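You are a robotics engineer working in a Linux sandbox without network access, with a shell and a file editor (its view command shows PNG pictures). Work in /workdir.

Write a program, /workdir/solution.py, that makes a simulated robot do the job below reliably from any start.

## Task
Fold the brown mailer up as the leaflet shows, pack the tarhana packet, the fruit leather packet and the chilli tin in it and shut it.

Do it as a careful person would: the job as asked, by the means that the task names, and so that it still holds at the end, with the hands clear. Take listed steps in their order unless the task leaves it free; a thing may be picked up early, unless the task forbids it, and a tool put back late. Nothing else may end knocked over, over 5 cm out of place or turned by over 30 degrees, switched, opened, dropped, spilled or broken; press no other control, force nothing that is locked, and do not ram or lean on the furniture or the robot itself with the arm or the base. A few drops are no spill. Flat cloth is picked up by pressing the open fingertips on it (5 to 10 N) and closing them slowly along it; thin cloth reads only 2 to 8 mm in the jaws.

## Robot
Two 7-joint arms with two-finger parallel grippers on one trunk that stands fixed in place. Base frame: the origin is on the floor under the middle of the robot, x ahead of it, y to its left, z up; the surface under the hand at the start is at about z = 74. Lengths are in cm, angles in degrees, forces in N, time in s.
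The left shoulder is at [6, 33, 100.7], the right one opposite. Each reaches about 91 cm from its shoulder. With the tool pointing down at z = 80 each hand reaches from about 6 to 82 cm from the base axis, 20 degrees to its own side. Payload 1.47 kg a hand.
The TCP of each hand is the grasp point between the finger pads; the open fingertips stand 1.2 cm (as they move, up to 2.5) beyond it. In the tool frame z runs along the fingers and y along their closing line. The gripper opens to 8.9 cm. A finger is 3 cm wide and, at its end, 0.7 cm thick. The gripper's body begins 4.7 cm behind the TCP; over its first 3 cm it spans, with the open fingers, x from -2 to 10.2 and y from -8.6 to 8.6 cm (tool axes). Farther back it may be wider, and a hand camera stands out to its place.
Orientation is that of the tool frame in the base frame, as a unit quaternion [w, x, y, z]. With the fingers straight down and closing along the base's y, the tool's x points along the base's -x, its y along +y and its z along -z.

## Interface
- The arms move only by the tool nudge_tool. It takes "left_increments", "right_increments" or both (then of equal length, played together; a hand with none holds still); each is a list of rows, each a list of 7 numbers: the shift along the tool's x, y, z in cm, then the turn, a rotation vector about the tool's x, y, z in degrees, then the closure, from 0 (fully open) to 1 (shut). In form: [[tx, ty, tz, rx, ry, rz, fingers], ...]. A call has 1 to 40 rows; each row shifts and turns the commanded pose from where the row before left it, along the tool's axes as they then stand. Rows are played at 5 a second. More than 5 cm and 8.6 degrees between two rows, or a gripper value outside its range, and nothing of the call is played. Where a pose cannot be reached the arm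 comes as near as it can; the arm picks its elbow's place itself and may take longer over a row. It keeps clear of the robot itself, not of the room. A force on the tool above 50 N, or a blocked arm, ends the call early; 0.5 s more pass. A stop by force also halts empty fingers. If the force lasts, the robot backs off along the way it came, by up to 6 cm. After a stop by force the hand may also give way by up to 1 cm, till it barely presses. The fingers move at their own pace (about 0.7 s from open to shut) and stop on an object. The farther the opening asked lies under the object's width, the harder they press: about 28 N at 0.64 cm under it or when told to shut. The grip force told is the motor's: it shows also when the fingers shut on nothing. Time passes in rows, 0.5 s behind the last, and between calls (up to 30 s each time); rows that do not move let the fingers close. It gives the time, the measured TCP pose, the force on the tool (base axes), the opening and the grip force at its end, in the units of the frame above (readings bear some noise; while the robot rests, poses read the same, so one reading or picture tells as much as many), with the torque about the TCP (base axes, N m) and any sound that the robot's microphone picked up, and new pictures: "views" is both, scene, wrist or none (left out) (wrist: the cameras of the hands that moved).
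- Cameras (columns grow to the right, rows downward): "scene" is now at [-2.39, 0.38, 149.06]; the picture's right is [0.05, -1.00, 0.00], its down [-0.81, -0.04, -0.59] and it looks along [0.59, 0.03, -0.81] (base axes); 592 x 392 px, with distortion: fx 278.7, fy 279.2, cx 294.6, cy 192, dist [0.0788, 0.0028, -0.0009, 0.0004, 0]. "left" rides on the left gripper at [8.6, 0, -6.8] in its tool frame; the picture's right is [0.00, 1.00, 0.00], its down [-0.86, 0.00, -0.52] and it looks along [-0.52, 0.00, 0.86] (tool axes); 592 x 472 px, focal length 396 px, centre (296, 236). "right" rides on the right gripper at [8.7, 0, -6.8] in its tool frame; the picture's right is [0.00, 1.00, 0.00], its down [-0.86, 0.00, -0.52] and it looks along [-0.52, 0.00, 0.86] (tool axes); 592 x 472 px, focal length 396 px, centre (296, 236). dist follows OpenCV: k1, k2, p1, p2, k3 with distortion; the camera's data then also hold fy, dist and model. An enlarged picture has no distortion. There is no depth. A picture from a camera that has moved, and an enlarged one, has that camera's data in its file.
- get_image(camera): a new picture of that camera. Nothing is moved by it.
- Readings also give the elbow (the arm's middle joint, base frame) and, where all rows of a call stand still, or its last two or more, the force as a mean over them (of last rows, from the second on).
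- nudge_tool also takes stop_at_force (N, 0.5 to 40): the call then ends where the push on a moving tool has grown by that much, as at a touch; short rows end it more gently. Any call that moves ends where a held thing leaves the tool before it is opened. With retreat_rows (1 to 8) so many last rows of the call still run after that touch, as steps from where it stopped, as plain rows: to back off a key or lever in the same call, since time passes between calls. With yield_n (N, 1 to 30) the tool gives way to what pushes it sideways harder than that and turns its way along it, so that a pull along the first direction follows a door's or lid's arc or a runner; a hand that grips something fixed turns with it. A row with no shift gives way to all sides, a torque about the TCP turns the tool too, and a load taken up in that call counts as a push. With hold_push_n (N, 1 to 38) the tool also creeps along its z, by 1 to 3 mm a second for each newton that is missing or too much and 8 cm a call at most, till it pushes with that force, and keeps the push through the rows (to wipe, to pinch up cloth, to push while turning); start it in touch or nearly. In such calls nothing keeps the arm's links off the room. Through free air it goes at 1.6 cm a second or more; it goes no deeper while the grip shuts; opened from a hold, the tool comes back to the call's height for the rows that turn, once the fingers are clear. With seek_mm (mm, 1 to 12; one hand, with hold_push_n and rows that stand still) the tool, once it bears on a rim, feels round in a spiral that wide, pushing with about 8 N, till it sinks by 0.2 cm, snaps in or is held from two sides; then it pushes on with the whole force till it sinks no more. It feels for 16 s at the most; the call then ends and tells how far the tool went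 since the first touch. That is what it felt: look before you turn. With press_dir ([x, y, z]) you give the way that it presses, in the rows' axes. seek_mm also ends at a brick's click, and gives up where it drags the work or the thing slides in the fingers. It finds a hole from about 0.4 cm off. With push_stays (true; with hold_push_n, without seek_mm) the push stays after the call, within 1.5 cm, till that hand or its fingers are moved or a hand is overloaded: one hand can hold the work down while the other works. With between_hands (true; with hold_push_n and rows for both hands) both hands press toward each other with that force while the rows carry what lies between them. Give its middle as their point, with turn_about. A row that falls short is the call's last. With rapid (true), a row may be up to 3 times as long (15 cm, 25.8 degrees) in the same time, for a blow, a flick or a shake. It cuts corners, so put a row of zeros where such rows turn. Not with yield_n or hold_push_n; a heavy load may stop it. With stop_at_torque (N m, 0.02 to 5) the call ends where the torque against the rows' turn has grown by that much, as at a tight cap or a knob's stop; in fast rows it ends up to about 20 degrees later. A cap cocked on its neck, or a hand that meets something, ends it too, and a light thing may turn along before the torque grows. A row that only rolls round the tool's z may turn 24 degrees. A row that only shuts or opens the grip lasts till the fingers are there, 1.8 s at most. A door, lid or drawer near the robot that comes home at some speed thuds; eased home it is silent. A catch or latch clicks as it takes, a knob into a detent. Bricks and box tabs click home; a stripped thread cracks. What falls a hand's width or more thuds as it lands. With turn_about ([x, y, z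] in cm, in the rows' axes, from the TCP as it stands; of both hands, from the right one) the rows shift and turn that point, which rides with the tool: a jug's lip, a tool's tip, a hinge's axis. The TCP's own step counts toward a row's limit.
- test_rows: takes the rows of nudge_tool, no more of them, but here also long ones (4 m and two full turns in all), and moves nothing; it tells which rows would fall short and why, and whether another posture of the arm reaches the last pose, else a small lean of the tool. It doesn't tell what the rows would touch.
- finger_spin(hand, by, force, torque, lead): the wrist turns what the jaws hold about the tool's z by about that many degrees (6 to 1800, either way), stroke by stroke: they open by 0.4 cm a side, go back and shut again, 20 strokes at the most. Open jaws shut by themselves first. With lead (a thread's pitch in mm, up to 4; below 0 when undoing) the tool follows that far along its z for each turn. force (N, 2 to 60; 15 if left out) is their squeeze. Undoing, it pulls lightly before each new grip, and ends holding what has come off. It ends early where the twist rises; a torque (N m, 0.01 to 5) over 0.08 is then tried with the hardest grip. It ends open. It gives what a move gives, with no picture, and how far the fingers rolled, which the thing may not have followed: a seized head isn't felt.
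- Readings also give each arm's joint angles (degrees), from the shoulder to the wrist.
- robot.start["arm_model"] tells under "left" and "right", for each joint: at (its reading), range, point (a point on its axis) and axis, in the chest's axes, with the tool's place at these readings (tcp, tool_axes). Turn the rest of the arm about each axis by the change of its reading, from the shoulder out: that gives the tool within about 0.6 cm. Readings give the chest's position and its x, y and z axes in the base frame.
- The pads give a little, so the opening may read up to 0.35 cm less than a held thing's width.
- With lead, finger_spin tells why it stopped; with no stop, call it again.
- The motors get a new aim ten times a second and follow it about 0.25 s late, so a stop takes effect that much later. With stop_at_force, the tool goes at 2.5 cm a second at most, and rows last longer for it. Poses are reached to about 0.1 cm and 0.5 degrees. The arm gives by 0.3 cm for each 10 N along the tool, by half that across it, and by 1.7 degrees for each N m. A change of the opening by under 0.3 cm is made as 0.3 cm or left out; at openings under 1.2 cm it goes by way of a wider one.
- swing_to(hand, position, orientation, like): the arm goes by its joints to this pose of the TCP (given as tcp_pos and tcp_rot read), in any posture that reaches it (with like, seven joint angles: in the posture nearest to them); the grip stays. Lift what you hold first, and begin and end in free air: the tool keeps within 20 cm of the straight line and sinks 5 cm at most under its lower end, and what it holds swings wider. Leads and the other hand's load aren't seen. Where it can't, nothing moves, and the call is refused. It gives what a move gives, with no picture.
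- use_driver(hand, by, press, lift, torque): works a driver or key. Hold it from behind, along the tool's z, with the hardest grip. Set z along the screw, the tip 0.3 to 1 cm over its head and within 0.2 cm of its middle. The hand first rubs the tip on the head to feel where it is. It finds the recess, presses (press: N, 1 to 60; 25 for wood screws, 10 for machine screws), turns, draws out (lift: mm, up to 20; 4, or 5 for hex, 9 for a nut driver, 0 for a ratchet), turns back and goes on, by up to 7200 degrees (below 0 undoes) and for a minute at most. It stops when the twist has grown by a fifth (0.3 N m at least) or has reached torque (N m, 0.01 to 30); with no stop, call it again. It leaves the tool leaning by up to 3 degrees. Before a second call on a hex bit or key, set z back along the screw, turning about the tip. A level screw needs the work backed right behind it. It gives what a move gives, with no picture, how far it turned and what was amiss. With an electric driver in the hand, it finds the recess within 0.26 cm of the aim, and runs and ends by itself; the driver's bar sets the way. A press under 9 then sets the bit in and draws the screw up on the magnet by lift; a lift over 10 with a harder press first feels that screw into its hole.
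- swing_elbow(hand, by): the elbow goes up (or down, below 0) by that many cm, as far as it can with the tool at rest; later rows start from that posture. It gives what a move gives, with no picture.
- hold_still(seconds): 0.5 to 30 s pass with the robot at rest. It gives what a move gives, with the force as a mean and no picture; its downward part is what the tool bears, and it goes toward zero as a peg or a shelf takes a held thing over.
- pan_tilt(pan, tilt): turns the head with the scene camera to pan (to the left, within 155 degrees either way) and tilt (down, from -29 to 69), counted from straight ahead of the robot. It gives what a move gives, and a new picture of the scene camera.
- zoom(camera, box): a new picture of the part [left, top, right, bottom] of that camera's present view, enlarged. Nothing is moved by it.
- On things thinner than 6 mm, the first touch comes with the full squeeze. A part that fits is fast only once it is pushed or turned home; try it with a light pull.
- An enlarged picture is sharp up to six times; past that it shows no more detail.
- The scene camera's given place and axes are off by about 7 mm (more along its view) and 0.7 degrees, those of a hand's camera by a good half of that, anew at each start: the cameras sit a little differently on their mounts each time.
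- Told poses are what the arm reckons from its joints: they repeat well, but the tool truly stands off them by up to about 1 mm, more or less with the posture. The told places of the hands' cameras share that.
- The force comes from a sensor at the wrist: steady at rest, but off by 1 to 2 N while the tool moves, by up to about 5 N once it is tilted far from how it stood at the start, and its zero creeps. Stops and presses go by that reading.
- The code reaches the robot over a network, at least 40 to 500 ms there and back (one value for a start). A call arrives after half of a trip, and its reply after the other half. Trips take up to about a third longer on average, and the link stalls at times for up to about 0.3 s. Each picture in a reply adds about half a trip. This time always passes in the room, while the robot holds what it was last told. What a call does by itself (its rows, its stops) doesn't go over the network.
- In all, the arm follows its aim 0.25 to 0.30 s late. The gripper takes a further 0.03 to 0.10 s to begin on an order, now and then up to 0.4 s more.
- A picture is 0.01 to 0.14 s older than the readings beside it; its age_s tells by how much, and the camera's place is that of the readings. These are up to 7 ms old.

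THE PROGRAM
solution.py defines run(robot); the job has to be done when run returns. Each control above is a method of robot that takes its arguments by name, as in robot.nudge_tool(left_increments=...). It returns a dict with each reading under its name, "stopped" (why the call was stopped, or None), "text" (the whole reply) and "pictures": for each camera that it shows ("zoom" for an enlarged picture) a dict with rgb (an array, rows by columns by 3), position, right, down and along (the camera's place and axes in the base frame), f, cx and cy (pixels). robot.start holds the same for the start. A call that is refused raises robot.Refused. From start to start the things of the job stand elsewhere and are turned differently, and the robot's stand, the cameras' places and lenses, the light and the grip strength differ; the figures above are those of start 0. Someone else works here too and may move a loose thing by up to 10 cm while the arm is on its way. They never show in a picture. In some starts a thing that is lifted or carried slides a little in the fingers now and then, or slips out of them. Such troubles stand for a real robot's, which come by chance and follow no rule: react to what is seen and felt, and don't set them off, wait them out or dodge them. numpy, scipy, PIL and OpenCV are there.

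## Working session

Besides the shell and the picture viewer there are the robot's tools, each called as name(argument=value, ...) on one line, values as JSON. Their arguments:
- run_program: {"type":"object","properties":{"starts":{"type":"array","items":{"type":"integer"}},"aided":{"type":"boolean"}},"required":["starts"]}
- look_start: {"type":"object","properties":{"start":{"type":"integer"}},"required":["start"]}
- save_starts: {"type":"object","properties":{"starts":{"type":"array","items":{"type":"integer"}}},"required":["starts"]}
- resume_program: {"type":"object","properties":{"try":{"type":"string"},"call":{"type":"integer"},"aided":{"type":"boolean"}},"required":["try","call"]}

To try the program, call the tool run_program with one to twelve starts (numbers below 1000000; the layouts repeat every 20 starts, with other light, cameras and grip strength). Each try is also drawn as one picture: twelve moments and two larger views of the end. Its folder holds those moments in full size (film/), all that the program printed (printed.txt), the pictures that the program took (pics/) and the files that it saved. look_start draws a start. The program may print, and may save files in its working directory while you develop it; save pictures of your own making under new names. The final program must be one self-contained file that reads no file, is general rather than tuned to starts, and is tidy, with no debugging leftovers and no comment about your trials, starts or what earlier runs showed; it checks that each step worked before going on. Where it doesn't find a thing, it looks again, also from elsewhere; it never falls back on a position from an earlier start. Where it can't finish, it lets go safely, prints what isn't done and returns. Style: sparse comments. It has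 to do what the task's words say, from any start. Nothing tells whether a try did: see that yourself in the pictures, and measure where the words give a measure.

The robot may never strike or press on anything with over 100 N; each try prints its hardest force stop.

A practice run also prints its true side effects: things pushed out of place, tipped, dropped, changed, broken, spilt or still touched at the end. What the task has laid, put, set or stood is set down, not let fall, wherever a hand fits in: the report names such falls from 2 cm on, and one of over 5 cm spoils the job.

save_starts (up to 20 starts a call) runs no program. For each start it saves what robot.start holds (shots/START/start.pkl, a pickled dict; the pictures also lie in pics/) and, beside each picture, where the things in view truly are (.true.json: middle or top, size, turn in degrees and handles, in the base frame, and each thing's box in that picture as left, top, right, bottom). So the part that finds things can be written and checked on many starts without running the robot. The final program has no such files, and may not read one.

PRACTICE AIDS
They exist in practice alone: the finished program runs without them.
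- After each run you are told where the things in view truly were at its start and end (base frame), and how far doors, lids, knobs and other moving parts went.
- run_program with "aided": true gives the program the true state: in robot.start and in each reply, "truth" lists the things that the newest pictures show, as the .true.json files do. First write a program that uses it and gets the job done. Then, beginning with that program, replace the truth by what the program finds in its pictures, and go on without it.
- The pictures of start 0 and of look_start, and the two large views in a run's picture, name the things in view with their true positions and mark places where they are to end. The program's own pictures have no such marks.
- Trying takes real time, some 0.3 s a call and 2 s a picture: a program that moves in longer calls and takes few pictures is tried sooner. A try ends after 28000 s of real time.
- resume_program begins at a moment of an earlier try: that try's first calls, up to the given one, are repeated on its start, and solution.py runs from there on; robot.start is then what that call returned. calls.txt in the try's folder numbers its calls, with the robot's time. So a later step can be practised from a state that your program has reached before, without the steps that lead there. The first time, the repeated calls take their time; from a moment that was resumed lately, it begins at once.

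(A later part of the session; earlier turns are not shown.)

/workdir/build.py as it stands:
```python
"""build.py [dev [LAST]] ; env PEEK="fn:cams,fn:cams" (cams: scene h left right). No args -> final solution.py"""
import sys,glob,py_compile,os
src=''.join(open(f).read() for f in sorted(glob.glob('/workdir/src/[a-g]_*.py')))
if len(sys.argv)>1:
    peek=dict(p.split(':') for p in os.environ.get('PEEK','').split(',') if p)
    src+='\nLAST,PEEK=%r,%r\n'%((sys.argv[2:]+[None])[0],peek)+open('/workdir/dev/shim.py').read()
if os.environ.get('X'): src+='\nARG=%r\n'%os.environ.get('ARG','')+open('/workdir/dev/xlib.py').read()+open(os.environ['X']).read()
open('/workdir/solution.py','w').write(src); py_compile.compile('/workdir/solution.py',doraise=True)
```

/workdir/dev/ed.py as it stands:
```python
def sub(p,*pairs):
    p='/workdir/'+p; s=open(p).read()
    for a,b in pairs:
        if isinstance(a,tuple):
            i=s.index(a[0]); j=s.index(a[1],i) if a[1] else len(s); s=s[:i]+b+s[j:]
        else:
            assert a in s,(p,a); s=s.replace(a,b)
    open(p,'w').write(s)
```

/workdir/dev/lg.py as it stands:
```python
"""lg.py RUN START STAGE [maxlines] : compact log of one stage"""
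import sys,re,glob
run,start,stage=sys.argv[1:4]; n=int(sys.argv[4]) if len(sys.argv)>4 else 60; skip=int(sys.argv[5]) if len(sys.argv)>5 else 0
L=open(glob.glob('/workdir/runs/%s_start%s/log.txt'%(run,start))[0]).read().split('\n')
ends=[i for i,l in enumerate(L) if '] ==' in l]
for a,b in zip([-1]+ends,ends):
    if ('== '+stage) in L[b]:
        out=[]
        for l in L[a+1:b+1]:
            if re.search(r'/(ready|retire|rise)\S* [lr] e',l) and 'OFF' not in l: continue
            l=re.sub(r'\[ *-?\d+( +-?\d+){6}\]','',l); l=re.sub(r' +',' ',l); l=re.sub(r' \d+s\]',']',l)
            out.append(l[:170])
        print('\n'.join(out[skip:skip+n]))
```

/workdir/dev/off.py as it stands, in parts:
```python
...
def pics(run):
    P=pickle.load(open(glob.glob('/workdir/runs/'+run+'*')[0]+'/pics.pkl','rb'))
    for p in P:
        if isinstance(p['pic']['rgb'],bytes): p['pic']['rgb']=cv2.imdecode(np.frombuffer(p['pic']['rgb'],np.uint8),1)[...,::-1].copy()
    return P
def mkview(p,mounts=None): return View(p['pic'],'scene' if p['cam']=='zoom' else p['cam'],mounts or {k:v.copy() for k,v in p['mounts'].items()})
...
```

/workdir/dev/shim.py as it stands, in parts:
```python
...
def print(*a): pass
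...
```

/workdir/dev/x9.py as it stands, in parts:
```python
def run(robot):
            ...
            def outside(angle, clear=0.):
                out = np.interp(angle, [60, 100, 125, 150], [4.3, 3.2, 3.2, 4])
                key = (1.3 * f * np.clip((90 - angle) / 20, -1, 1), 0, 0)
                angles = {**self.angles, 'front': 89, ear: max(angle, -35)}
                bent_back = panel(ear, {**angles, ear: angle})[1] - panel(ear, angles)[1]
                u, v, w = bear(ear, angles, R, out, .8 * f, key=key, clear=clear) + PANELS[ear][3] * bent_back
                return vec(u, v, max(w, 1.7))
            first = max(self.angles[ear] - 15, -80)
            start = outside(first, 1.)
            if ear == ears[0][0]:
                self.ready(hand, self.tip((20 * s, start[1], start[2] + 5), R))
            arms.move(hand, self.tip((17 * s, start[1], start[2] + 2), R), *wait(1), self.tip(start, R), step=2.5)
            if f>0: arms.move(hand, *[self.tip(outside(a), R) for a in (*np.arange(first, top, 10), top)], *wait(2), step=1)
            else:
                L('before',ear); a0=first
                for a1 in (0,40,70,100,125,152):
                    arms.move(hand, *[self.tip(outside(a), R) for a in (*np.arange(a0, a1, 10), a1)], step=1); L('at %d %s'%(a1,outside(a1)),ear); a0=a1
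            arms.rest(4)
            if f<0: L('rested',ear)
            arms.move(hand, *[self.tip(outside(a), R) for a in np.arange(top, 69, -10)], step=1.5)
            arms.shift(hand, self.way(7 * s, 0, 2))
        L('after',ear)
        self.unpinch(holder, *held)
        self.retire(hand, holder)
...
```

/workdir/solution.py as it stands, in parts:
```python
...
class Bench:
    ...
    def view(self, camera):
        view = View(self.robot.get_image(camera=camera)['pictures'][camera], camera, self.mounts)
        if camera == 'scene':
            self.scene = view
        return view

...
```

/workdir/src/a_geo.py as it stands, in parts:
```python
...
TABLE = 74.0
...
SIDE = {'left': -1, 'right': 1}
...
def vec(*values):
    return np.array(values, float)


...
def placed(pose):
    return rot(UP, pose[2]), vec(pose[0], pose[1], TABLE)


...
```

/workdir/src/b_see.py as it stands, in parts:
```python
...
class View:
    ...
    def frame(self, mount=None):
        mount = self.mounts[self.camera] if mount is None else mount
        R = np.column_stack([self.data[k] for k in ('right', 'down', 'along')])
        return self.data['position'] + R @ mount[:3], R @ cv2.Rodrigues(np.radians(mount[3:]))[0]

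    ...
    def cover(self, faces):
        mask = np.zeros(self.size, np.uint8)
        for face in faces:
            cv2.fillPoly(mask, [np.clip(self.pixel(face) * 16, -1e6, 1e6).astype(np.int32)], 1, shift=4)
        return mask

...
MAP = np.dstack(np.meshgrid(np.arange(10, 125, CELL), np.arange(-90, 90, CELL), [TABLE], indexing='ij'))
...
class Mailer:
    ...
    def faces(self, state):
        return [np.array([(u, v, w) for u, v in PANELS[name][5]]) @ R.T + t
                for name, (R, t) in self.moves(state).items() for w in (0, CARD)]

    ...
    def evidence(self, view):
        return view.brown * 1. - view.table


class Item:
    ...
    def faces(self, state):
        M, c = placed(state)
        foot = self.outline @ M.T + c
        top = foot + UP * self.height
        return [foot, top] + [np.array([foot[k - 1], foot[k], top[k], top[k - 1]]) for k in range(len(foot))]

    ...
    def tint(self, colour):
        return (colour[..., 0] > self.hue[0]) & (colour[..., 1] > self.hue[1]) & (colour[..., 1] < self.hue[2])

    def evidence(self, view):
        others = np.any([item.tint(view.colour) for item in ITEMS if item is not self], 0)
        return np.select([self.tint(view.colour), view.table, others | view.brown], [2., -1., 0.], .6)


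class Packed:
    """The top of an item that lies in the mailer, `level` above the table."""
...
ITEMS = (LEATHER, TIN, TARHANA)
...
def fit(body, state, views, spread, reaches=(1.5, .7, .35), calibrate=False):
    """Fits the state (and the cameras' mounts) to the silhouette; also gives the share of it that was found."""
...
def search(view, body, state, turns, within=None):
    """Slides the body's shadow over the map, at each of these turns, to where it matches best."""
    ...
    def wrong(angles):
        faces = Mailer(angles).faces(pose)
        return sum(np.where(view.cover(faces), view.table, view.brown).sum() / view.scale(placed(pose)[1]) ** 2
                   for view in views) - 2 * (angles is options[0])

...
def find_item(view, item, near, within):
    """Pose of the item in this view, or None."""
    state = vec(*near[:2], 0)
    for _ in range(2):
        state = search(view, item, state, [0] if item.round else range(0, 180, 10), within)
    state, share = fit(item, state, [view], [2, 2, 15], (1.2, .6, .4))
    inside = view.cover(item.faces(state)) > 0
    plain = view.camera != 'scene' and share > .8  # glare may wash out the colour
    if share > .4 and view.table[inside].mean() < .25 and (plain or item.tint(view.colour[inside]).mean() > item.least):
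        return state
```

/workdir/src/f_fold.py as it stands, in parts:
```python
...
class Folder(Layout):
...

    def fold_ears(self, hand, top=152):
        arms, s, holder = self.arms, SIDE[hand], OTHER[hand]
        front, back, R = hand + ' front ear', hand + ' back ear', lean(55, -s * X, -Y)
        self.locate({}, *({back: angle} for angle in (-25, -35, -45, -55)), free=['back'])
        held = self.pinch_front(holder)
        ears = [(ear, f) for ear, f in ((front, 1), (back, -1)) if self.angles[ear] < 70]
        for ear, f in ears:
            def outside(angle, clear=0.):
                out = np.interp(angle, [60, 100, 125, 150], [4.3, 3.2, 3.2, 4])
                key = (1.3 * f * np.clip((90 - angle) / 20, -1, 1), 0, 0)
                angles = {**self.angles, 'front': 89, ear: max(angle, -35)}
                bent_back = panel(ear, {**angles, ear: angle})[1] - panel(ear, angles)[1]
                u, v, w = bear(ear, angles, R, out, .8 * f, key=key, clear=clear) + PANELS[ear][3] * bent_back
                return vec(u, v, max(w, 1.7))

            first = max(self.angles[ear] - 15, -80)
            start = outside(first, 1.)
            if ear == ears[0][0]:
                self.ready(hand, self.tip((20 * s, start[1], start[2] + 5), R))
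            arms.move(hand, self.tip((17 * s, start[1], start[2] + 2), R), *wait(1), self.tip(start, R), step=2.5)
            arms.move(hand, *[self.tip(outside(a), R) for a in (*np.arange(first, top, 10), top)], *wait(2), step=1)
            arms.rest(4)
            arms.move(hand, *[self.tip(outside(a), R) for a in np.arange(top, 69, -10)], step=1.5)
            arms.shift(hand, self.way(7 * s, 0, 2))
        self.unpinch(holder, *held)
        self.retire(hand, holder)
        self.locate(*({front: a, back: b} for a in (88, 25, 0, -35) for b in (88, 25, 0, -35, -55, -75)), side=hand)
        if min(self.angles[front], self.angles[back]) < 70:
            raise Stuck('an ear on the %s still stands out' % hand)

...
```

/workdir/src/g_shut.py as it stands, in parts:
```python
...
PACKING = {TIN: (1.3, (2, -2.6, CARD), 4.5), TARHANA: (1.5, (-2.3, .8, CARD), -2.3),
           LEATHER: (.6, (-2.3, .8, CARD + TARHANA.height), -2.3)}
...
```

```bash
cd /workdir && python3 - <<'E'
import sys; sys.path.insert(0,'dev')
from ed import sub
sub('dev/x9.py',("out = np.interp(angle, [60, 100, 125, 150], [4.3, 3.2, 3.2, 4])","out = np.interp(angle, [40, 110], [3.8, 4.3])"),
("key = (1.3 * f * np.clip((90 - angle) / 20, -1, 1), 0, 0)","key=(0,0,0)"))
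E
X=dev/x9.py ARG="('077_start408',172)" python3 build.py dev
```

```text
(no output)
```

resume_program(try="077_start408", call=172, aided=true)

```text
start 408: the program ran to its end; ended at 483 s after 79 calls; force stops 0; side effects: none; picture: runs/082_start408/film.png
truly, at the start (base frame, cm): brown mailer middle [55.0, 6.4, 74.1], turned 138.0 degrees; tarhana packet middle [50.7, 37.3, 75.4], turned 120.0 degrees; brown mailer inside top [54.7, 6.1, 74.3], turned 138.0 degrees; fruit leather packet middle [67.9, 26.2, 75.0], turned -11.0 degrees; chilli tin middle [52.3, -30.0, 75.5], turned -174.0 degrees; brown mailer tuck flap middle [37.6, -13.0, 74.1], turned to -0.0 degrees (shut 90.0, open 0.0); brown mailer left lid wing middle [50.7, -13.7, 74.1], turned to 0.0 degrees (shut 90.0, open 0.0); brown mailer lid middle [43.2, -6.7, 74.1], turned to -0.0 degrees (shut 90.0, open 0.0); brown mailer right inner wall middle [41.5, 18.6, 74.1], turned to 0.0 degrees (shut 90.0, open 0.0); brown mailer right wall top middle [43.7, 16.6, 74.1], turned to 0.0 degrees (shut 90.0, open 0.0); brown mailer right outer wall middle [46.0, 14.5, 74.1], turned to 0.0 degrees (shut 90.0, open 0.0); brown mailer back wall middle [49.1, -0.2, 74.1], turned to -0.0 degrees (shut 90.0, open 0.0); brown mailer left back ear middle [57.9, -7.9, 74.1], turned to 0.0 degrees (shut 90.0, open 0.0); brown mailer right front ear middle [52.2, 20.8, 74.1], turned to -0.0 degrees (shut 90.0, open 0.0); brown mailer right lid wing middle [35.5, 0.0, 74.1], turned to 0.0 degrees (shut 90.0, open 0.0); brown mailer right back ear middle [40.4, 7.7, 74.1], turned to 0.0 degrees (shut 90.0, open 0.0)
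truly, at the end (base frame, cm): brown mailer middle [46.6, 0.0, 74.1], turned -90.0 degrees; tarhana packet middle [50.7, 37.3, 75.4], turned 120.0 degrees; brown mailer inside top [47.0, 0.0, 74.3], turned -90.0 degrees; fruit leather packet middle [52.6, 50.6, 75.0], turned 16.0 degrees; chilli tin middle [49.9, -40.9, 75.5], turned 172.0 degrees; brown mailer left lid wing middle [53.9, 10.2, 85.8], turned to 0.0 degrees (shut 90.0, open 0.0); brown mailer right lid wing middle [53.9, -10.2, 85.8], turned to 0.8 degrees (shut 90.0, open 0.0); brown mailer left inner wall middle [46.5, 18.2, 74.2], turned to 0.0 degrees (shut 90.0, open 0.0); brown mailer right inner wall middle [46.7, -18.3, 74.2], turned to -0.0 degrees (shut 90.0, open 0.0); brown mailer tuck flap middle [54.7, 0.0, 93.9], turned to 0.0 degrees (shut 90.0, open 0.0); brown mailer left front ear middle [42.8, 9.1, 77.1], turned to 86.0 degrees (shut 90.0, open 0.0); brown mailer left wall top middle [46.6, 15.1, 74.2], turned to 0.1 degrees (shut 90.0, open 0.0); brown mailer right front ear middle [42.9, -9.0, 77.1], turned to 90.5 degrees (shut 90.0, open 0.0); brown mailer right wall top middle [46.7, -15.2, 74.2], turned to -0.0 degrees (shut 90.0, open 0.0); brown mailer left back ear middle [50.3, 9.2, 77.0], turned to 84.5 degrees (shut 90.0, open 0.0); brown mailer right back ear middle [50.4, -9.2, 77.0], turned to 85.9 degrees (shut 90.0, open 0.0)
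truly, parts that move: brown mailer tuck flap turns from 90 (shut) to 0 (open) degrees: -0 at the start, -0 to -0 on the way, 0 at the end; brown mailer left lid wing turns from 90 (shut) to 0 (open) degrees: 0 at the start, 0 to 0 on the way, 0 at the end; brown mailer lid turns from 90 (shut) to 0 (open) degrees: -0 at the start, -0 to 1.6 on the way, 0.7 at the end; brown mailer right inner wall turns from 90 (shut) to 0 (open) degrees: 0 at the start, 0 to 0 on the way, -0 at the end; brown mailer right wall top turns from 90 (shut) to 0 (open) degrees: 0 at the start, 0 to 0 on the way, -0 at the end; brown mailer right outer wall turns from 90 (shut) to 0 (open) degrees: 0 at the start, 0 to 0.1 on the way, 0 at the end; brown mailer back wall turns from 90 (shut) to 0 (open) degrees: -0 at the start, -0 to 94.6 on the way, 84.1 at the end; brown mailer left back ear turns from 90 (shut) to 0 (open) degrees: 0 at the start, -31.9 to 145.9 on the way, 84.5 at the end
[3 0s] start 95 B 95.9 ear None [-0.8  0.4  0.3]
[20 392s] before B 91.1 ear -31.9 [-0.8  0.9  0.9]
[22 395s] at 0 [-12.8   7.7   2.3] B 91.7 ear -1.4 [-0.7  0.8  1. ]
[24 397s] at 40 [-12.8   4.6   2. ] B 92.2 ear 37.7 [0.  1.  0.7]
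[26 399s] at 70 [-11.2   2.5   1.8] B 93.2 ear 68.5 [-0.5  1.2  1.1]
[28 401s] at 100 [-8.9  1.7  1.7] B 93.2 ear 95.4 [-0.3  2.   0.9]
[30 402s] at 125 [-7.5  1.8  1.7] B 91.1 ear 120.1 [-0.8  1.9  0.8]
[32 404s] at 152 [-6.   2.5  1.8] B 88.9 ear 145.9 [-1.5  1.3  1.3]
[34 409s] rested B 84.7 ear 145.2 [-1.1  1.2  1.2]
[37 413s] after B 84.7 ear 84.5 [-0.8  0.8  0.9]
[42 420s] start 86 B 86.1 ear False [ 0.4 -0.2 -0.1]
[59 455s] before B 84.7 ear -31.9 [ 0.8 -0.9 -0.3]
[61 458s] at 0 [12.8  8.2  2. ] B 85.3 ear 0.9 [ 1.1 -0.5 -0.6]
[63 460s] at 40 [12.9  5.   2.2] B 90.2 ear 40.2 [ 1.8 -1.2 -0.6]
[65 462s] at 70 [11.2  2.8  2.4] B 90.7 ear 70.6 [ 1.4 -1.3 -0.6]
[67 464s] at 100 [8.9 2.  2.4] B 91.0 ear 100.7 [ 1.1 -1.9 -0.2]
[69 466s] at 125 [7.5 2.1 2.4] B 91.0 ear 124.2 [ 0.7 -1.6 -0.4]
[71 468s] at 152 [5.9 2.9 2.4] B 86.8 ear 148.5 [ 0.3 -1.3  0.2]
[73 472s] rested B 86.8 ear 147.7 [ 0.6 -1.4 -0.2]
[76 476s] after B 84.3 ear 85.9 [ 1.1 -0.8 -0.6]
[79 483s] END start
```

```bash
cd /workdir && python3 - <<'E'
import sys; sys.path.insert(0,'dev')
from ed import sub
sub('dev/x9.py',("out = np.interp(angle, [40, 110], [3.8, 4.3])","out = np.interp(angle, [40, 110, 152], [3.8, 4.2, 5.1])"),
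("return vec(u, v, max(w, 1.7))","return vec(u, v, np.interp(angle, [60, 120], [max(w, 1.7), 1.4]))"),("top=152","top=154"),("125,152)","125,154)"))
E
X=dev/x9.py ARG="('077_start408',172)" python3 build.py dev
```

```text
(no output)
```

resume_program(try="077_start408", call=172, aided=true)

```text
start 408: the program ran to its end; ended at 481 s after 79 calls; force stops 0; side effects: none; picture: runs/083_start408/film.png
truly, at the start (base frame, cm): brown mailer middle [55.0, 6.4, 74.1], turned 138.0 degrees; tarhana packet middle [50.7, 37.3, 75.4], turned 120.0 degrees; brown mailer inside top [54.7, 6.1, 74.3], turned 138.0 degrees; fruit leather packet middle [67.9, 26.2, 75.0], turned -11.0 degrees; chilli tin middle [52.3, -30.0, 75.5], turned -174.0 degrees; brown mailer tuck flap middle [37.6, -13.0, 74.1], turned to -0.0 degrees (shut 90.0, open 0.0); brown mailer left lid wing middle [50.7, -13.7, 74.1], turned to 0.0 degrees (shut 90.0, open 0.0); brown mailer lid middle [43.2, -6.7, 74.1], turned to -0.0 degrees (shut 90.0, open 0.0); brown mailer right inner wall middle [41.5, 18.6, 74.1], turned to 0.0 degrees (shut 90.0, open 0.0); brown mailer right wall top middle [43.7, 16.6, 74.1], turned to 0.0 degrees (shut 90.0, open 0.0); brown mailer right outer wall middle [46.0, 14.5, 74.1], turned to 0.0 degrees (shut 90.0, open 0.0); brown mailer back wall middle [49.1, -0.2, 74.1], turned to -0.0 degrees (shut 90.0, open 0.0); brown mailer left back ear middle [57.9, -7.9, 74.1], turned to 0.0 degrees (shut 90.0, open 0.0); brown mailer right front ear middle [52.2, 20.8, 74.1], turned to -0.0 degrees (shut 90.0, open 0.0); brown mailer right lid wing middle [35.5, 0.0, 74.1], turned to 0.0 degrees (shut 90.0, open 0.0); brown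 mailer right back ear middle [40.4, 7.7, 74.1], turned to 0.0 degrees (shut 90.0, open 0.0)
truly, at the end (base frame, cm): brown mailer middle [46.7, 0.0, 74.1], turned -90.0 degrees; tarhana packet middle [50.7, 37.3, 75.4], turned 120.0 degrees; brown mailer inside top [47.1, 0.0, 74.3], turned -90.0 degrees; fruit leather packet middle [52.6, 50.6, 75.0], turned 16.0 degrees; chilli tin middle [49.9, -40.9, 75.5], turned 172.0 degrees; brown mailer left lid wing middle [53.0, 10.3, 85.8], turned to 0.0 degrees (shut 90.0, open 0.0); brown mailer right lid wing middle [53.1, -10.1, 85.8], turned to 0.8 degrees (shut 90.0, open 0.0); brown mailer tuck flap middle [53.1, 0.1, 94.0], turned to 0.0 degrees (shut 90.0, open 0.0); brown mailer left inner wall middle [46.6, 18.3, 74.2], turned to 0.1 degrees (shut 90.0, open 0.0); brown mailer right inner wall middle [46.8, -18.2, 74.2], turned to -0.0 degrees (shut 90.0, open 0.0); brown mailer left front ear middle [42.9, 9.1, 77.1], turned to 88.4 degrees (shut 90.0, open 0.0); brown mailer right front ear middle [43.0, -8.9, 77.1], turned to 91.1 degrees (shut 90.0, open 0.0); brown mailer left wall top middle [46.6, 15.2, 74.2], turned to 0.1 degrees (shut 90.0, open 0.0); brown mailer right wall top middle [46.8, -15.2, 74.2], turned to -0.0 degrees (shut 90.0, open 0.0); brown mailer left back ear middle [50.1, 9.2, 76.8], turned to 87.5 degrees (shut 90.0, open 0.0); brown mailer right back ear middle [50.2, -9.0, 76.8], turned to 89.2 degrees (shut 90.0, open 0.0)
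truly, parts that move: brown mailer tuck flap turns from 90 (shut) to 0 (open) degrees: -0 at the start, -0 to -0 on the way, 0 at the end; brown mailer left lid wing turns from 90 (shut) to 0 (open) degrees: 0 at the start, 0 to 0 on the way, 0 at the end; brown mailer lid turns from 90 (shut) to 0 (open) degrees: -0 at the start, -0 to 1.6 on the way, 0.8 at the end; brown mailer right inner wall turns from 90 (shut) to 0 (open) degrees: 0 at the start, 0 to 0 on the way, -0 at the end; brown mailer right wall top turns from 90 (shut) to 0 (open) degrees: 0 at the start, 0 to 0 on the way, -0 at the end; brown mailer right outer wall turns from 90 (shut) to 0 (open) degrees: 0 at the start, 0 to 0.1 on the way, 0 at the end; brown mailer back wall turns from 90 (shut) to 0 (open) degrees: -0 at the start, -0 to 94.6 on the way, 88.6 at the end; brown mailer left back ear turns from 90 (shut) to 0 (open) degrees: 0 at the start, -31.9 to 151.4 on the way, 87.5 at the end
[3 0s] start 95 B 95.9 ear None [-0.8  0.4  0.3]
[20 392s] before B 88.9 ear -31.9 [-0.7  0.8  0.8]
[22 395s] at 0 [-12.8   7.7   2.3] B 91.2 ear -1.5 [-0.7  0.6  0.8]
[24 397s] at 40 [-12.8   4.6   2. ] B 94.2 ear 38.8 [0.2 0.9 0.8]
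[26 399s] at 70 [-11.2   2.5   1.7] B 91.1 ear 70.2 [-0.2  1.1  0.9]
[28 400s] at 100 [-8.9  1.8  1.5] B 91.1 ear 98.1 [-0.4  1.8  1.1]
[30 402s] at 125 [-7.4  1.6  1.4] B 93.2 ear 122.1 [-1.   1.7  0.9]
[32 404s] at 154 [-5.2  2.2  1.4] B 88.9 ear 151.3 [-1.5  1.   1.3]
[34 409s] rested B 86.8 ear 150.4 [-1.2  1.3  1.1]
[37 413s] after B 88.9 ear 87.6 [-1.6  0.5  0.8]
[42 419s] start 88 B 87.8 ear False [ 0.2 -0.6 -0.1]
[59 454s] before B 86.8 ear -31.9 [ 0.4 -0.8 -0.3]
[61 457s] at 0 [12.8  8.1  2.1] B 86.3 ear 1.1 [ 1.  -0.6 -0.3]
[63 459s] at 40 [12.9  4.9  2.2] B 91.7 ear 41.5 [ 2.  -0.8 -0.7]
[65 460s] at 70 [11.2  2.8  2.1] B 92.7 ear 71.7 [ 1.6 -1.3 -0.5]
[67 462s] at 100 [8.9 2.  1.7] B 93.2 ear 101.7 [ 1.5 -1.9 -0.2]
[69 464s] at 125 [7.4 1.9 1.4] B 91.1 ear 126.2 [ 0.6 -1.5 -0.5]
[71 466s] at 154 [5.1 2.6 1.4] B 89.0 ear 153.3 [ 0.4 -1.1  0. ]
[73 471s] rested B 89.0 ear 153.0 [ 0.3 -1.   0. ]
[76 475s] after B 88.8 ear 89.2 [ 0.8 -0.6 -0.4]
[79 481s] END start
```

```bash
cd /workdir && python3 - <<'E'
import sys; sys.path.insert(0,'dev')
from ed import sub
sub('src/f_fold.py',("""    def fold_ears(self, hand, top=152):
""","""    def fold_ears(self, hand, top=153):
        \"\"\"The finger pushes low and slides only toward the ear's tip, or it would bend the back wall out again.\"\"\"
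"""),
("""                out = np.interp(angle, [60, 100, 125, 150], [4.3, 3.2, 3.2, 4])
                key = (1.3 * f * np.clip((90 - angle) / 20, -1, 1), 0, 0)
""","""                out = np.interp(angle, [40, 110, 152], [3.8, 4.2, 5.1])
"""),
(".8 * f, key=key, clear=clear)",".8 * f, clear=clear)"),
("return vec(u, v, max(w, 1.7))","return vec(u, v, np.interp(angle, [60, 120], [max(w, 1.7), 1.4]))"))
E
cat > /tmp/b.py <<'E'
exec(open('/workdir/dev/off.py').read())
from multiprocessing import Pool
import os
def f(run):
    P=pics(run); o=[]
    for p in P:
        if 'find_packed' in p['fn']:
            item=[i for i in ITEMS if i.name in p['stage']][0]; v=mkview(p); pose=p['pose']; M,c=placed(pose)
            body,local=Packed(item,PACKING[item][1][2]),(MAP-c)@M
            within=(abs(local[...,0])<8)&(abs(local[...,1])<5)
            st=search(v,body,pose+(0,0,90),[0] if item.round else range(-90,90,5),within)
            o.append('%s %.2f'%(item.name[:2],(body.evidence(v)[v.cover(body.faces(st))>0]>0).mean()))
    return run[:3]+run[9:]+' '+' '.join(o)
runs=[os.path.basename(r) for r in sorted(glob.glob('/workdir/runs/0*')) if r.split('/')[-1][:3] in ('067','068','071','075','077')]
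with Pool(4) as pool: print(' | '.join(pool.map(f,runs)))
E
OMP_NUM_THREADS=1 python3 /tmp/b.py
```

```text
067300 ch 0.00 ch 0.87 ta 0.70 fr 0.77 | 067301 ch 0.84 ta 0.71 fr 0.80 | 067302 ch 0.92 ta 0.71 fr 0.84 | 067303  | 067304 ch 0.89 ta 0.68 fr 0.79 | 067305 ch 0.81 ch 0.91 ta 0.76 fr 0.79 | 067306 ch 0.85 ta 0.69 fr 0.85 | 067307 ch 0.85 ta 0.73 fr 0.84 | 067308 ch 0.87 ta 0.70 fr 0.82 | 067309 ch 0.94 ta 0.69 fr 0.78 | 067310 ch 0.85 ta 0.67 fr 0.83 | 067311 ch 0.75 ta 0.71 fr 0.87 | 068303 ch 0.00 ch 0.91 ta 0.68 fr 0.00 fr 0.78 | 068312 ch 0.85 ta 0.62 fr 0.79 | 068313 ch 0.84 ta 0.73 fr 0.82 | 068314 ch 0.87 ta 0.67 fr 0.80 | 068315 ch 0.89 ta 0.72 fr 0.80 | 068316 ch 0.75 ta 0.63 fr 0.73 | 068317 ch 0.92 ta 0.69 fr 0.79 | 068318 ch 0.90 ta 0.74 fr 0.80 | 068319 ch 0.86 ta 0.69 fr 0.81 | 068334 ch 0.83 ta 0.71 fr 0.82 | 068337 ch 0.85 ta 0.73 fr 0.00 fr 0.78 | 068338 ch 0.82 ta 0.68 fr 0.80 | 071340 ch 0.87 ta 0.71 fr 0.81 | 071341 ch 0.00 ch 0.88 ta 0.66 fr 0.79 | 071342 ch 0.80 ta 0.68 fr 0.88 | 071343 ch 0.83 ta 0.69 fr 0.73 | 071344 ch 0.88 ta 0.71 fr 0.85 | 071345 ch 0.88 ta 0.68 fr 0.76 | 071346 ch 0.84 ta 0.74 fr 0.79 | 071347 ch 0.79 ta 0.70 fr 0.79 | 071348 ch 0.83 ta 0.70 fr 0.82 | 071349 ch 0.01 ch 0.96 ta 0.70 fr 0.87 | 071350  | 071351 ch 0.71 ta 0.62 fr 0.81 | 075352 ch 0.81 ta 0.69 fr 0.83 | 075353 ch 0.92 ta 0.73 fr 0.75 | 075354 ch 0.81 ta 0.72 fr 0.80 | 075355 ch 0.88 ta 0.72 fr 0.86 | 075356 ch 0.79 ta 0.70 fr 0.82 | 075357 ch 0.95 ta 0.72 fr 0.79 | 075358 ch 0.83 ta 0.77 fr 0.84 | 075359 ch 0.85 ta 0.72 fr 0.82 | 075370 ch 0.92 ta 0.73 fr 0.88 | 075371 ch 0.78 ta 0.00 ta 0.75 fr 0.86 | 075376 ch 0.81 ta 0.77 fr 0.85 | 075391 ch 0.79 ta 0.72 fr 0.84 | 077400 ch 0.83 ta 0.70 fr 0.75 | 077401 ch 0.92 ta 0.71 fr 0.77 | 077402 ch 0.82 ta 0.71 fr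 0.81 | 077403 ch 0.89 ta 0.70 fr 0.79 | 077404 ch 0.86 ta 0.67 fr 0.83 | 077405 ch 0.88 ta 0.66 fr 0.85 | 077406 ch 0.84 ta 0.69 fr 0.79 | 077407 ch 0.83 ta 0.69 fr 0.00 fr 0.84 | 077408  | 077409  | 077410 ch 0.87 ta 0.01 ta 0.74 fr 0.83 | 077418 ch 0.83 ta 0.64 fr 0.80
```

```bash
cd /workdir && cat > /tmp/b.py <<'E'
exec(open('/workdir/dev/off.py').read())
from multiprocessing import Pool
import os
def f(run):
    P=pics(run); o=[]; k=0
    for p in P:
        if p['cam'] in SIDE and 'pick' in p['fn'] and k<9:
            k+=1
            v=mkview(p); eye,R=v.frame(); near=(eye+R[:,2]*(eye[2]-TABLE)/-R[2,2])[:2]
            within=np.linalg.norm(MAP[...,:2]-near,axis=2)<18
            r=[]
            for item in ITEMS:
                state=vec(*near,0)
                for _ in range(2): state=search(v,item,state,[0] if item.round else range(0,180,10),within)
                state,share=fit(item,state,[v],[2,2,15],(1.2,.6,.4))
                inside=v.cover(item.faces(state))>0
                if not inside.any(): r.append((99,0,1,0)); continue
                r.append((np.linalg.norm(state[:2]-near),share,v.table[inside].mean(),item.tint(v.colour[inside]).mean()))
            o.append((run,p['n'],np.array(r)))
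    return o
runs=[os.path.basename(r) for r in sorted(glob.glob('/workdir/runs/0*')) if r.split('/')[-1][:3] in ('071','075','077')]
with Pool(4) as pool: A=sum(pool.map(f,runs),[])
pickle.dump(A,open('/tmp/A.pkl','wb'))
right={i:[] for i in range(3)}; wrong={}
for run,n,r in A:
    best=np.argmax(np.where((r[:,0]<6)&(r[:,2]<.25),r[:,1]+r[:,3],-1))
    right[best].append(r[best])
    if r[best,1]<.8: print('low',run,n,best,r[best])
    for i in range(3):
        if i!=best and r[i,0]<7 and r[i,2]<.25: wrong.setdefault((best,i),[]).append(r[i])
for i in range(3): a=np.array(right[i]); print(ITEMS[i].name,len(a),'share',np.percentile(a[:,1],[0,5,50]),'tint',np.percentile(a[:,3],[0,5,50]))
for k,a in wrong.items(): a=np.array(a); print(k,len(a),'share',np.percentile(a[:,1],[50,95,100]),'tint',np.percentile(a[:,3],[50,95,100]))
E
OMP_NUM_THREADS=1 python3 /tmp/b.py 2>&1 | tail -30
```

```text
low 071_start343 308 0 [17.52  0.75  0.    0.  ]
low 071_start346 295 0 [11.36  0.7   0.    0.  ]
low 075_start353 286 0 [12.47  0.7   0.01  0.  ]
low 075_start354 332 0 [8.52 0.37 0.35 0.02]
low 077_start405 37 0 [16.71  0.27  0.16  0.  ]
fruit leather packet 91 share [0.27 0.8  1.  ] tint [0.   0.07 0.64]
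chilli tin 69 share [0.92 0.94 1.  ] tint [0.   0.04 0.07]
tarhana packet 82 share [0.83 0.97 1.  ] tint [0.17 0.19 0.47]
(np.int64(0), 1) 37 share [0.58 0.68 0.98] tint [0.   0.02 0.11]
(np.int64(2), 1) 61 share [0.75 0.84 0.88] tint [0.08 0.13 0.16]
(np.int64(2), 0) 29 share [0.76 1.   1.  ] tint [0. 0. 0.]
(np.int64(0), 2) 2 share [1. 1. 1.] tint [0.14 0.14 0.14]
```

```bash
cd /workdir && sed -i 's/item.tint(v.colour\[inside\]).mean()))/item.tint(v.colour[inside]).mean(),max(x.tint(v.colour[inside]).mean() for x in (LEATHER,TARHANA) if x is not item),v.brown[inside].mean()))/; s/r.append((99,0,1,0))/r.append((99,0,1,0,0,0))/' /tmp/b.py && python3 - <<'E'
s=open('/tmp/b.py').read()
s=s[:s.index('right={')]+'''
right={i:[] for i in range(3)}
for run,n,r in A:
    for i in range(3):
        if r[i,1]>.8 and r[i,2]<.25:
            if r[i,3]>ITEMS[i].least and r[i,4]<.1: right[i].append(r[i])
            elif r[i,4]<.2: print(run,n,ITEMS[i].name,r[i])
for i in range(3): a=np.array(right[i]); print(ITEMS[i].name,len(a),'rival',np.percentile(a[:,4],[50,95,100]),'brown',np.percentile(a[:,5],[50,95,100]))
'''
open('/tmp/b.py','w').write(s)
E
OMP_NUM_THREADS=1 python3 /tmp/b.py 2>&1 | tail -50
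```

```text
071_start346 297 tarhana packet [18.01  1.    0.01  0.    0.    0.  ]
071_start347 30 chilli tin [14.31  0.86  0.01  0.    0.    0.  ]
071_start349 41 tarhana packet [1.96 1.   0.   0.18 0.   0.01]
071_start349 44 tarhana packet [1.79 1.   0.   0.17 0.   0.01]
071_start349 47 tarhana packet [1.83 1.   0.   0.17 0.   0.01]
071_start351 42 fruit leather packet [0.56 1.   0.01 0.   0.12 0.01]
071_start351 54 chilli tin [2.59 1.   0.03 0.   0.   0.  ]
075_start353 29 tarhana packet [16.91  1.    0.01  0.    0.    0.  ]
075_start353 286 chilli tin [9.89 0.97 0.02 0.   0.   0.  ]
075_start354 334 tarhana packet [18.82  1.    0.01  0.    0.    0.  ]
075_start355 56 tarhana packet [17.2   0.86  0.01  0.    0.    0.  ]
075_start359 55 fruit leather packet [17.75  1.    0.    0.    0.    0.  ]
075_start359 55 tarhana packet [18.79  1.    0.    0.    0.    0.  ]
075_start371 54 chilli tin [2.72 1.   0.02 0.   0.   0.  ]
075_start371 459 tarhana packet [12.02  0.82  0.    0.    0.    0.  ]
075_start376 384 chilli tin [14.77  0.89  0.02  0.    0.04  0.  ]
075_start391 54 chilli tin [3.34 1.   0.03 0.   0.   0.  ]
077_start400 349 tarhana packet [14.27  0.83  0.04  0.    0.    0.  ]
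077_start401 326 tarhana packet [17.43  0.82  0.    0.    0.    0.  ]
077_start402 296 tarhana packet [17.76  0.94  0.    0.    0.    0.  ]
077_start405 30 tarhana packet [17.48  1.    0.    0.    0.    0.  ]
077_start405 37 tarhana packet [17.78  1.    0.    0.    0.    0.  ]
077_start405 397 tarhana packet [13.58  0.85  0.    0.    0.    0.  ]
077_start406 43 tarhana packet [16.62  0.98  0.    0.    0.    0.  ]
077_start409 42 fruit leather packet [2.37 0.98 0.01 0.   0.14 0.02]
077_start409 42 tarhana packet [2.51 0.99 0.   0.19 0.   0.02]
077_start409 45 tarhana packet [2.4  1.   0.   0.18 0.   0.02]
077_start409 48 fruit leather packet [1.76 1.   0.01 0.   0.12 0.01]
077_start409 48 tarhana packet [2.25 1.   0.   0.2  0.   0.01]
077_start409 51 fruit leather packet [1.71 1.   0.01 0.   0.11 0.01]
077_start409 51 tarhana packet [2.17 1.   0.   0.2  0.   0.01]
077_start409 54 fruit leather packet [1.73 1.   0.01 0.   0.11 0.01]
077_start409 54 chilli tin [0.31 0.81 0.01 0.09 0.13 0.01]
077_start409 54 tarhana packet [2.18 0.99 0.   0.19 0.   0.01]
077_start409 57 fruit leather packet [1.73 1.   0.   0.   0.12 0.01]
077_start409 57 chilli tin [0.31 0.81 0.01 0.08 0.14 0.01]
077_start409 57 tarhana packet [2.17 1.   0.   0.2  0.   0.01]
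077_start409 60 fruit leather packet [1.74 1.   0.   0.   0.11 0.01]
077_start409 60 tarhana packet [2.17 1.   0.   0.2  0.   0.01]
077_start409 63 fruit leather packet [1.74 1.   0.01 0.   0.11 0.01]
077_start409 63 tarhana packet [2.17 1.   0.   0.2  0.   0.01]
077_start418 56 fruit leather packet [2.15 1.   0.01 0.14 0.   0.  ]
077_start418 59 fruit leather packet [2.16 1.   0.01 0.14 0.   0.  ]
077_start418 62 fruit leather packet [2.33 1.   0.01 0.16 0.   0.  ]
077_start418 65 fruit leather packet [1.99 1.   0.01 0.12 0.   0.  ]
077_start418 68 fruit leather packet [2.26 1.   0.01 0.15 0.   0.  ]
077_start418 71 fruit leather packet [1.97 1.   0.01 0.12 0.   0.  ]
fruit leather packet 120 rival [0. 0. 0.] brown [0. 0. 0.]
chilli tin 72 rival [0.01 0.03 0.07] brown [0.   0.   0.02]
tarhana packet 87 rival [0. 0. 0.] brown [0.07 0.1  0.11]
```

```bash
cd /workdir && python3 - <<'E'
import sys; sys.path.insert(0,'dev')
from ed import sub
sub('src/b_see.py',("""    plain = view.camera != 'scene' and share > .8  # glare may wash out the colour
    if share > .4 and view.table[inside].mean() < .25 and (plain or item.tint(view.colour[inside]).mean() > item.least):
""","""    # Seen from close above, glare may wash out the colour; a clear outline makes up for that.
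    least = item.least - .17 if view.camera != 'scene' and share > .8 else item.least
    if share > .4 and view.table[inside].mean() < .25 and item.tint(view.colour[inside]).mean() > least:
"""))
E
python3 build.py && cp solution.py sol_v5.py && awk 'length>120' solution.py; python3 build.py dev; grep -E "FAILED|pick |seek|heard" runs/077_start409/log.txt | tail -8 | cut -c1-150; python3 dev/lg.py 077 409 clear_table 400 | tail -14
```

```text
[272 320s] seek chilli tin [ 44.9 -40.9   0.1] None
[273 320s] seek tarhana packet [51.6 24.7 28.1] None
[275 325s]     clear_table/park/pick l e [-0.1 -0.  -0. ] F [-0.2 -0.7  0.3] o 8.88 0.0 [ 10   7   0 128  -1  46  39] 
[279 331s] pick tarhana packet left [51.1 23.6 27.9] None
[285 341s] seek fruit leather packet [ 73.6  17.1 141.4] None
[288 348s]     clear_table/park/pick l e [-0.   0.1 -0. ] F [-0.2 -0.2  0.5] o 8.84 0.1 [ 13  54   0  54   0  72 -25] 
[292 354s] pick fruit leather packet left [ 73.4  16.9 142.4] None
[294 360s] FAILED clear_table Stuck('the fruit leather packet slipped out of the fingers') park:922/check_load:864
[285] seek fruit leather packet [ 73.6 17.1 141.4] None
[288] clear_table/park/pick l e [-0. 0.1 -0. ] F [-0.2 -0.2 0.5] o 8.84 0.1 
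[290] park/pick/grasp l e [0. 0. 0.1] F [-0.1 -0.3 -0.1] o 6.44 0.0 
[291] park/pick/grasp l e [ 0. 0. -0.] F [-0.1 -0.5 -0.1] o 6.44 0.1 
[292] park/pick/grasp l e [ 0. 0. -0.] F [-0.5 -0.1 0. ] o 3.96 5.9 
[292] pick fruit leather packet left [ 73.4 16.9 142.4] None
[293] STOP clear_table/park stopped in row 6 (left hand): the held thing left the tool; the commanded pose is now the measured one
[293] clear_table/park l e [ 10.3 -15.8 -0.1] F [-0.8 -0.8 -0.3] o 3.76 0.0 
[294] clear_table/park l e [-0. 0.1 0. ] F [-0.1 -0.2 -0.3] o 3.76 0.0 
[294] clear_table/park r e [ 0. 0. -0.] F [ 0.1 0.2 -0.1] o 8.88 0.0 
[294] FAILED clear_table Stuck('the fruit leather packet slipped out of the fingers') park:922/check_load:864
[295] let_go l e [ 0. -0. 0.] F [-0.5 -0.3 -0.2] o 5.76 0.0 
[296] let_go l e [ 0. -0.1 -0.1] F [-0.7 -0.6 -0.2] o 5.76 0.0 
[299] == clear_table False pose [ 46.2 -6. -75. ] (B0 lid0) 
```

run_program(starts=[408,409,411,412,413,414,415,416,417,419])

```text
start 408: the program ran to its end; ended at 975 s after 466 calls; force stops 0; side effects: none; picture: runs/084_start408/film.png
truly, at the start (base frame, cm): brown mailer middle [55.0, 6.4, 74.1], turned 138.0 degrees; tarhana packet middle [50.7, 37.3, 75.4], turned 120.0 degrees; brown mailer inside top [54.7, 6.1, 74.3], turned 138.0 degrees; fruit leather packet middle [67.9, 26.2, 75.0], turned -11.0 degrees; chilli tin middle [52.3, -30.0, 75.5], turned -174.0 degrees; brown mailer tuck flap middle [37.6, -13.0, 74.1], turned to -0.0 degrees (shut 90.0, open 0.0); brown mailer left lid wing middle [50.7, -13.7, 74.1], turned to 0.0 degrees (shut 90.0, open 0.0); brown mailer lid middle [43.2, -6.7, 74.1], turned to -0.0 degrees (shut 90.0, open 0.0); brown mailer right inner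 wall middle [41.5, 18.6, 74.1], turned to 0.0 degrees (shut 90.0, open 0.0); brown mailer right wall top middle [43.7, 16.6, 74.1], turned to 0.0 degrees (shut 90.0, open 0.0); brown mailer right outer wall middle [46.0, 14.5, 74.1], turned to 0.0 degrees (shut 90.0, open 0.0); brown mailer back wall middle [49.1, -0.2, 74.1], turned to -0.0 degrees (shut 90.0, open 0.0); brown mailer left back ear middle [57.9, -7.9, 74.1], turned to 0.0 degrees (shut 90.0, open 0.0); brown mailer right front ear middle [52.2, 20.8, 74.1], turned to -0.0 degrees (shut 90.0, open 0.0); brown mailer right lid wing middle [35.5, 0.0, 74.1], turned to 0.0 degrees (shut 90.0, open 0.0); brown mailer right back ear middle [40.4, 7.7, 74.1], turned to 0.0 degrees (shut 90.0, open 0.0)
truly, at the end (base frame, cm): brown mailer middle [46.1, -0.1, 74.1], turned -91.0 degrees; fruit leather packet middle [46.9, 2.3, 78.1], turned 179.0 degrees; brown mailer right wall top middle [45.9, -9.1, 79.6], turned to 92.6 degrees (shut 90.0, open 0.0); brown mailer right outer wall middle [45.9, -9.4, 76.9], turned to 89.5 degrees (shut 90.0, open 0.0); brown mailer right lid wing middle [45.9, -8.2, 77.4], turned to 90.9 degrees (shut 90.0, open 0.0); brown mailer right inner wall middle [45.9, -8.7, 76.9], turned to 86.6 degrees (shut 90.0, open 0.0); brown mailer right front ear middle [42.4, -9.0, 76.8], turned to 89.5 degrees (shut 90.0, open 0.0); brown mailer left wall top middle [46.2, 8.9, 79.7], turned to 89.0 degrees (shut 90.0, open 0.0); brown mailer lid middle [46.1, -0.1, 79.4], turned to 90.9 degrees (shut 90.0, open 0.0); brown mailer left outer wall middle [46.2, 9.3, 76.9], turned to 89.5 degrees (shut 90.0, open 0.0); brown mailer left front ear middle [42.8, 9.0, 76.8], turned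 to 89.5 degrees (shut 90.0, open 0.0); brown mailer left lid wing middle [46.2, 8.1, 77.4], turned to 92.1 degrees (shut 90.0, open 0.0); brown mailer left inner wall middle [46.2, 8.6, 77.0], turned to 90.2 degrees (shut 90.0, open 0.0); brown mailer back wall middle [52.2, -0.2, 76.9], turned to 91.2 degrees (shut 90.0, open 0.0); brown mailer tuck flap middle [40.2, 0.0, 76.8], turned to 88.6 degrees (shut 90.0, open 0.0); brown mailer front wall middle [39.9, 0.0, 76.9], turned to 89.2 degrees (shut 90.0, open 0.0)
truly, parts that move: brown mailer tuck flap turns from 90 (shut) to 0 (open) degrees: -0 at the start, -0.8 to 107.9 on the way, 88.6 at the end; brown mailer left lid wing turns from 90 (shut) to 0 (open) degrees: 0 at the start, 0 to 158.1 on the way, 92.1 at the end; brown mailer lid turns from 90 (shut) to 0 (open) degrees: -0 at the start, -36.5 to 90.9 on the way, 90.9 at the end; brown mailer right inner wall turns from 90 (shut) to 0 (open) degrees: 0 at the start, 0 to 108.4 on the way, 86.6 at the end; brown mailer right wall top turns from 90 (shut) to 0 (open) degrees: 0 at the start, 0 to 99.1 on the way, 92.6 at the end; brown mailer right outer wall turns from 90 (shut) to 0 (open) degrees: 0 at the start, 0 to 90.4 on the way, 89.5 at the end; brown mailer back wall turns from 90 (shut) to 0 (open) degrees: -0 at the start, -0 to 156.6 on the way, 91.2 at the end; brown mailer left back ear turns from 90 (shut) to 0 (open) degrees: 0 at the start, -60.2 to 149.2 on the way, 89.5 at the end
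[466 973s] END check_wings

start 409: the program ran to its end; ended at 1021 s after 481 calls; force stops 0; side effects: none; picture: runs/084_start409/film.png
truly, at the start (base frame, cm): brown mailer middle [46.3, -6.0, 74.1], turned -75.0 degrees; tarhana packet middle [51.0, 23.7, 75.4], turned 28.0 degrees; brown mailer inside top [46.7, -5.9, 74.3], turned -75.0 degrees; fruit leather packet middle [73.5, 17.0, 75.0], turned 143.0 degrees; chilli tin middle [64.3, -34.0, 75.5], turned 50.0 degrees; brown mailer left inner wall middle [41.5, 11.6, 74.1], turned to 0.0 degrees (shut 90.0, open 0.0); brown mailer left wall top middle [42.3, 8.6, 74.1], turned to 0.0 degrees (shut 90.0, open 0.0); brown mailer right front ear middle [40.9, -19.6, 74.1], turned to -0.0 degrees (shut 90.0, open 0.0); brown mailer left back ear middle [51.7, 7.6, 74.1], turned to 0.0 degrees (shut 90.0, open 0.0); brown mailer left outer wall middle [43.1, 5.7, 74.1], turned to 0.0 degrees (shut 90.0, open 0.0); brown mailer right outer wall middle [49.4, -17.7, 74.1], turned to 0.0 degrees (shut 90.0, open 0.0); brown mailer right wall top middle [50.2, -20.7, 74.1], turned to 0.0 degrees (shut 90.0, open 0.0); brown mailer right inner wall middle [51.0, -23.6, 74.1], turned to 0.0 degrees (shut 90.0, open 0.0); brown mailer front wall middle [37.7, -8.3, 74.1], turned to 0.0 degrees (shut 90.0, open 0.0); brown mailer left lid wing middle [60.8, 8.5, 74.1], turned to 0.0 degrees (shut 90.0, open 0.0); brown mailer left front ear middle [34.8, 3.0, 74.1], turned to -0.0 degrees (shut 90.0, open 0.0)
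truly, at the end (base frame, cm): brown mailer middle [44.0, 0.4, 74.1], turned -91.0 degrees; fruit leather packet middle [44.8, 2.6, 78.1], turned -1.0 degrees; brown mailer right wall top middle [43.9, -8.6, 79.7], turned to 88.3 degrees (shut 90.0, open 0.0); brown mailer right outer wall middle [43.9, -9.0, 76.9], turned to 89.5 degrees (shut 90.0, open 0.0); brown mailer right lid wing middle [43.8, -7.8, 77.4], turned to 89.9 degrees (shut 90.0, open 0.0); brown mailer right inner wall middle [43.9, -8.2, 77.0], turned to 90.9 degrees (shut 90.0, open 0.0); brown mailer right front ear middle [40.4, -8.6, 76.8], turned to 89.5 degrees (shut 90.0, open 0.0); brown mailer left wall top middle [44.2, 9.4, 79.7], turned to 89.5 degrees (shut 90.0, open 0.0); brown mailer lid middle [44.0, 0.4, 79.4], turned to 91.0 degrees (shut 90.0, open 0.0); brown mailer left outer wall middle [44.2, 9.8, 76.9], turned to 89.5 degrees (shut 90.0, open 0.0); brown mailer left front ear middle [40.7, 9.5, 76.8], turned to 89.5 degrees (shut 90.0, open 0.0); brown mailer left lid wing middle [44.1, 8.6, 77.4], turned to 90.5 degrees (shut 90.0, open 0.0); brown mailer left inner wall middle [44.2, 9.0, 77.0], turned to 89.7 degrees (shut 90.0, open 0.0); brown mailer back wall middle [50.1, 0.3, 76.9], turned to 91.2 degrees (shut 90.0, open 0.0); brown mailer tuck flap middle [38.1, 0.5, 76.8], turned to 88.6 degrees (shut 90.0, open 0.0); brown mailer front wall middle [37.8, 0.5, 76.9], turned to 89.2 degrees (shut 90.0, open 0.0)
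truly, parts that move: brown mailer left inner wall turns from 90 (shut) to 0 (open) degrees: 0 at the start, 0 to 109.1 on the way, 89.7 at the end; brown mailer left wall top turns from 90 (shut) to 0 (open) degrees: 0 at the start, 0 to 99.3 on the way, 89.5 at the end; brown mailer right front ear turns from 90 (shut) to 0 (open) degrees: -0 at the start, -11.8 to 152.5 on the way, 89.5 at the end; brown mailer left back ear turns from 90 (shut) to 0 (open) degrees: 0 at the start, -67.2 to 150 on the way, 89.5 at the end; brown mailer left outer wall turns from 90 (shut) to 0 (open) degrees: 0 at the start, -0.1 to 90.5 on the way, 89.5 at the end; brown mailer right outer wall turns from 90 (shut) to 0 (open) degrees: 0 at the start, 0 to 90.4 on the way, 89.5 at the end; brown mailer right wall top turns from 90 (shut) to 0 (open) degrees: 0 at the start, -0.1 to 99.1 on the way, 88.3 at the end; brown mailer right inner wall turns from 90 (shut) to 0 (open) degrees: 0 at the start, -0.1 to 107.6 on the way, 90.9 at the end
[48 92s] FAILED clear_table Stuck('the tarhana packet slipped out of the fingers') park:923/check_load:865
[367 787s] FAILED pack fruit leather packet Stuck('the fruit leather packet slipped out of the fingers') fetch:1411/check_load:865
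[481 1018s] END check_wings

start 411: the program ran to its end; ended at 1095 s after 560 calls; force stops 0; side effects: none; picture: runs/084_start411/film.png
truly, at the start (base frame, cm): brown mailer middle [66.7, 9.8, 74.1], turned 65.0 degrees; tarhana packet middle [62.8, 37.6, 75.4], turned -151.0 degrees; brown mailer inside top [66.3, 9.9, 74.3], turned 65.0 degrees; fruit leather packet middle [83.5, 41.2, 75.0], turned 130.0 degrees; chilli tin middle [77.0, -17.3, 75.5], turned 127.0 degrees; brown mailer left back ear middle [53.7, 2.9, 74.1], turned to 0.0 degrees (shut 90.0, open 0.0); brown mailer left inner wall middle [58.9, -6.7, 74.1], turned to 0.0 degrees (shut 90.0, open 0.0); brown mailer left wall top middle [60.2, -4.0, 74.1], turned to 0.0 degrees (shut 90.0, open 0.0); brown mailer left lid wing middle [46.2, 8.2, 74.1], turned to 0.0 degrees (shut 90.0, open 0.0); brown mailer left outer wall middle [61.5, -1.2, 74.1], turned to 0.0 degrees (shut 90.0, open 0.0); brown mailer left front ear middle [69.6, -4.6, 74.1], turned to -0.0 degrees (shut 90.0, open 0.0); brown mailer back wall middle [58.6, 13.6, 74.1], turned to -0.0 degrees (shut 90.0, open 0.0); brown mailer lid middle [50.8, 17.3, 74.1], turned to -0.0 degrees (shut 90.0, open 0.0); brown mailer tuck flap middle [43.2, 20.9, 74.1], turned to -0.0 degrees (shut 90.0, open 0.0); brown mailer front wall middle [74.7, 5.9, 74.1], turned to 0.0 degrees (shut 90.0, open 0.0)
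truly, at the end (base frame, cm): brown mailer middle [55.3, 0.0, 74.1], turned -92.0 degrees; fruit leather packet middle [56.2, 2.2, 78.1], turned -2.0 degrees; brown mailer right wall top middle [55.0, -9.0, 79.7], turned to 89.4 degrees (shut 90.0, open 0.0); brown mailer right outer wall middle [55.0, -9.4, 76.9], turned to 89.5 degrees (shut 90.0, open 0.0); brown mailer right lid wing middle [55.0, -8.1, 77.4], turned to 93.7 degrees (shut 90.0, open 0.0); brown mailer right inner wall middle [55.0, -8.6, 77.0], turned to 89.8 degrees (shut 90.0, open 0.0); brown mailer right front ear middle [51.5, -8.9, 76.8], turned to 89.5 degrees (shut 90.0, open 0.0); brown mailer left wall top middle [55.6, 9.0, 79.7], turned to 88.4 degrees (shut 90.0, open 0.0); brown mailer lid middle [55.3, 0.0, 79.4], turned to 91.0 degrees (shut 90.0, open 0.0); brown mailer left front ear middle [52.1, 9.1, 76.8], turned to 89.5 degrees (shut 90.0, open 0.0); brown mailer left outer wall middle [55.6, 9.3, 76.9], turned to 89.5 degrees (shut 90.0, open 0.0); brown mailer left lid wing middle [55.5, 8.1, 77.4], turned to 92.5 degrees (shut 90.0, open 0.0); brown mailer left inner wall middle [55.6, 8.6, 77.0], turned to 90.9 degrees (shut 90.0, open 0.0); brown mailer back wall middle [61.4, -0.2, 76.9], turned to 91.2 degrees (shut 90.0, open 0.0); brown mailer tuck flap middle [49.4, 0.2, 76.8], turned to 88.5 degrees (shut 90.0, open 0.0); brown mailer front wall middle [49.1, 0.2, 76.9], turned to 89.2 degrees (shut 90.0, open 0.0)
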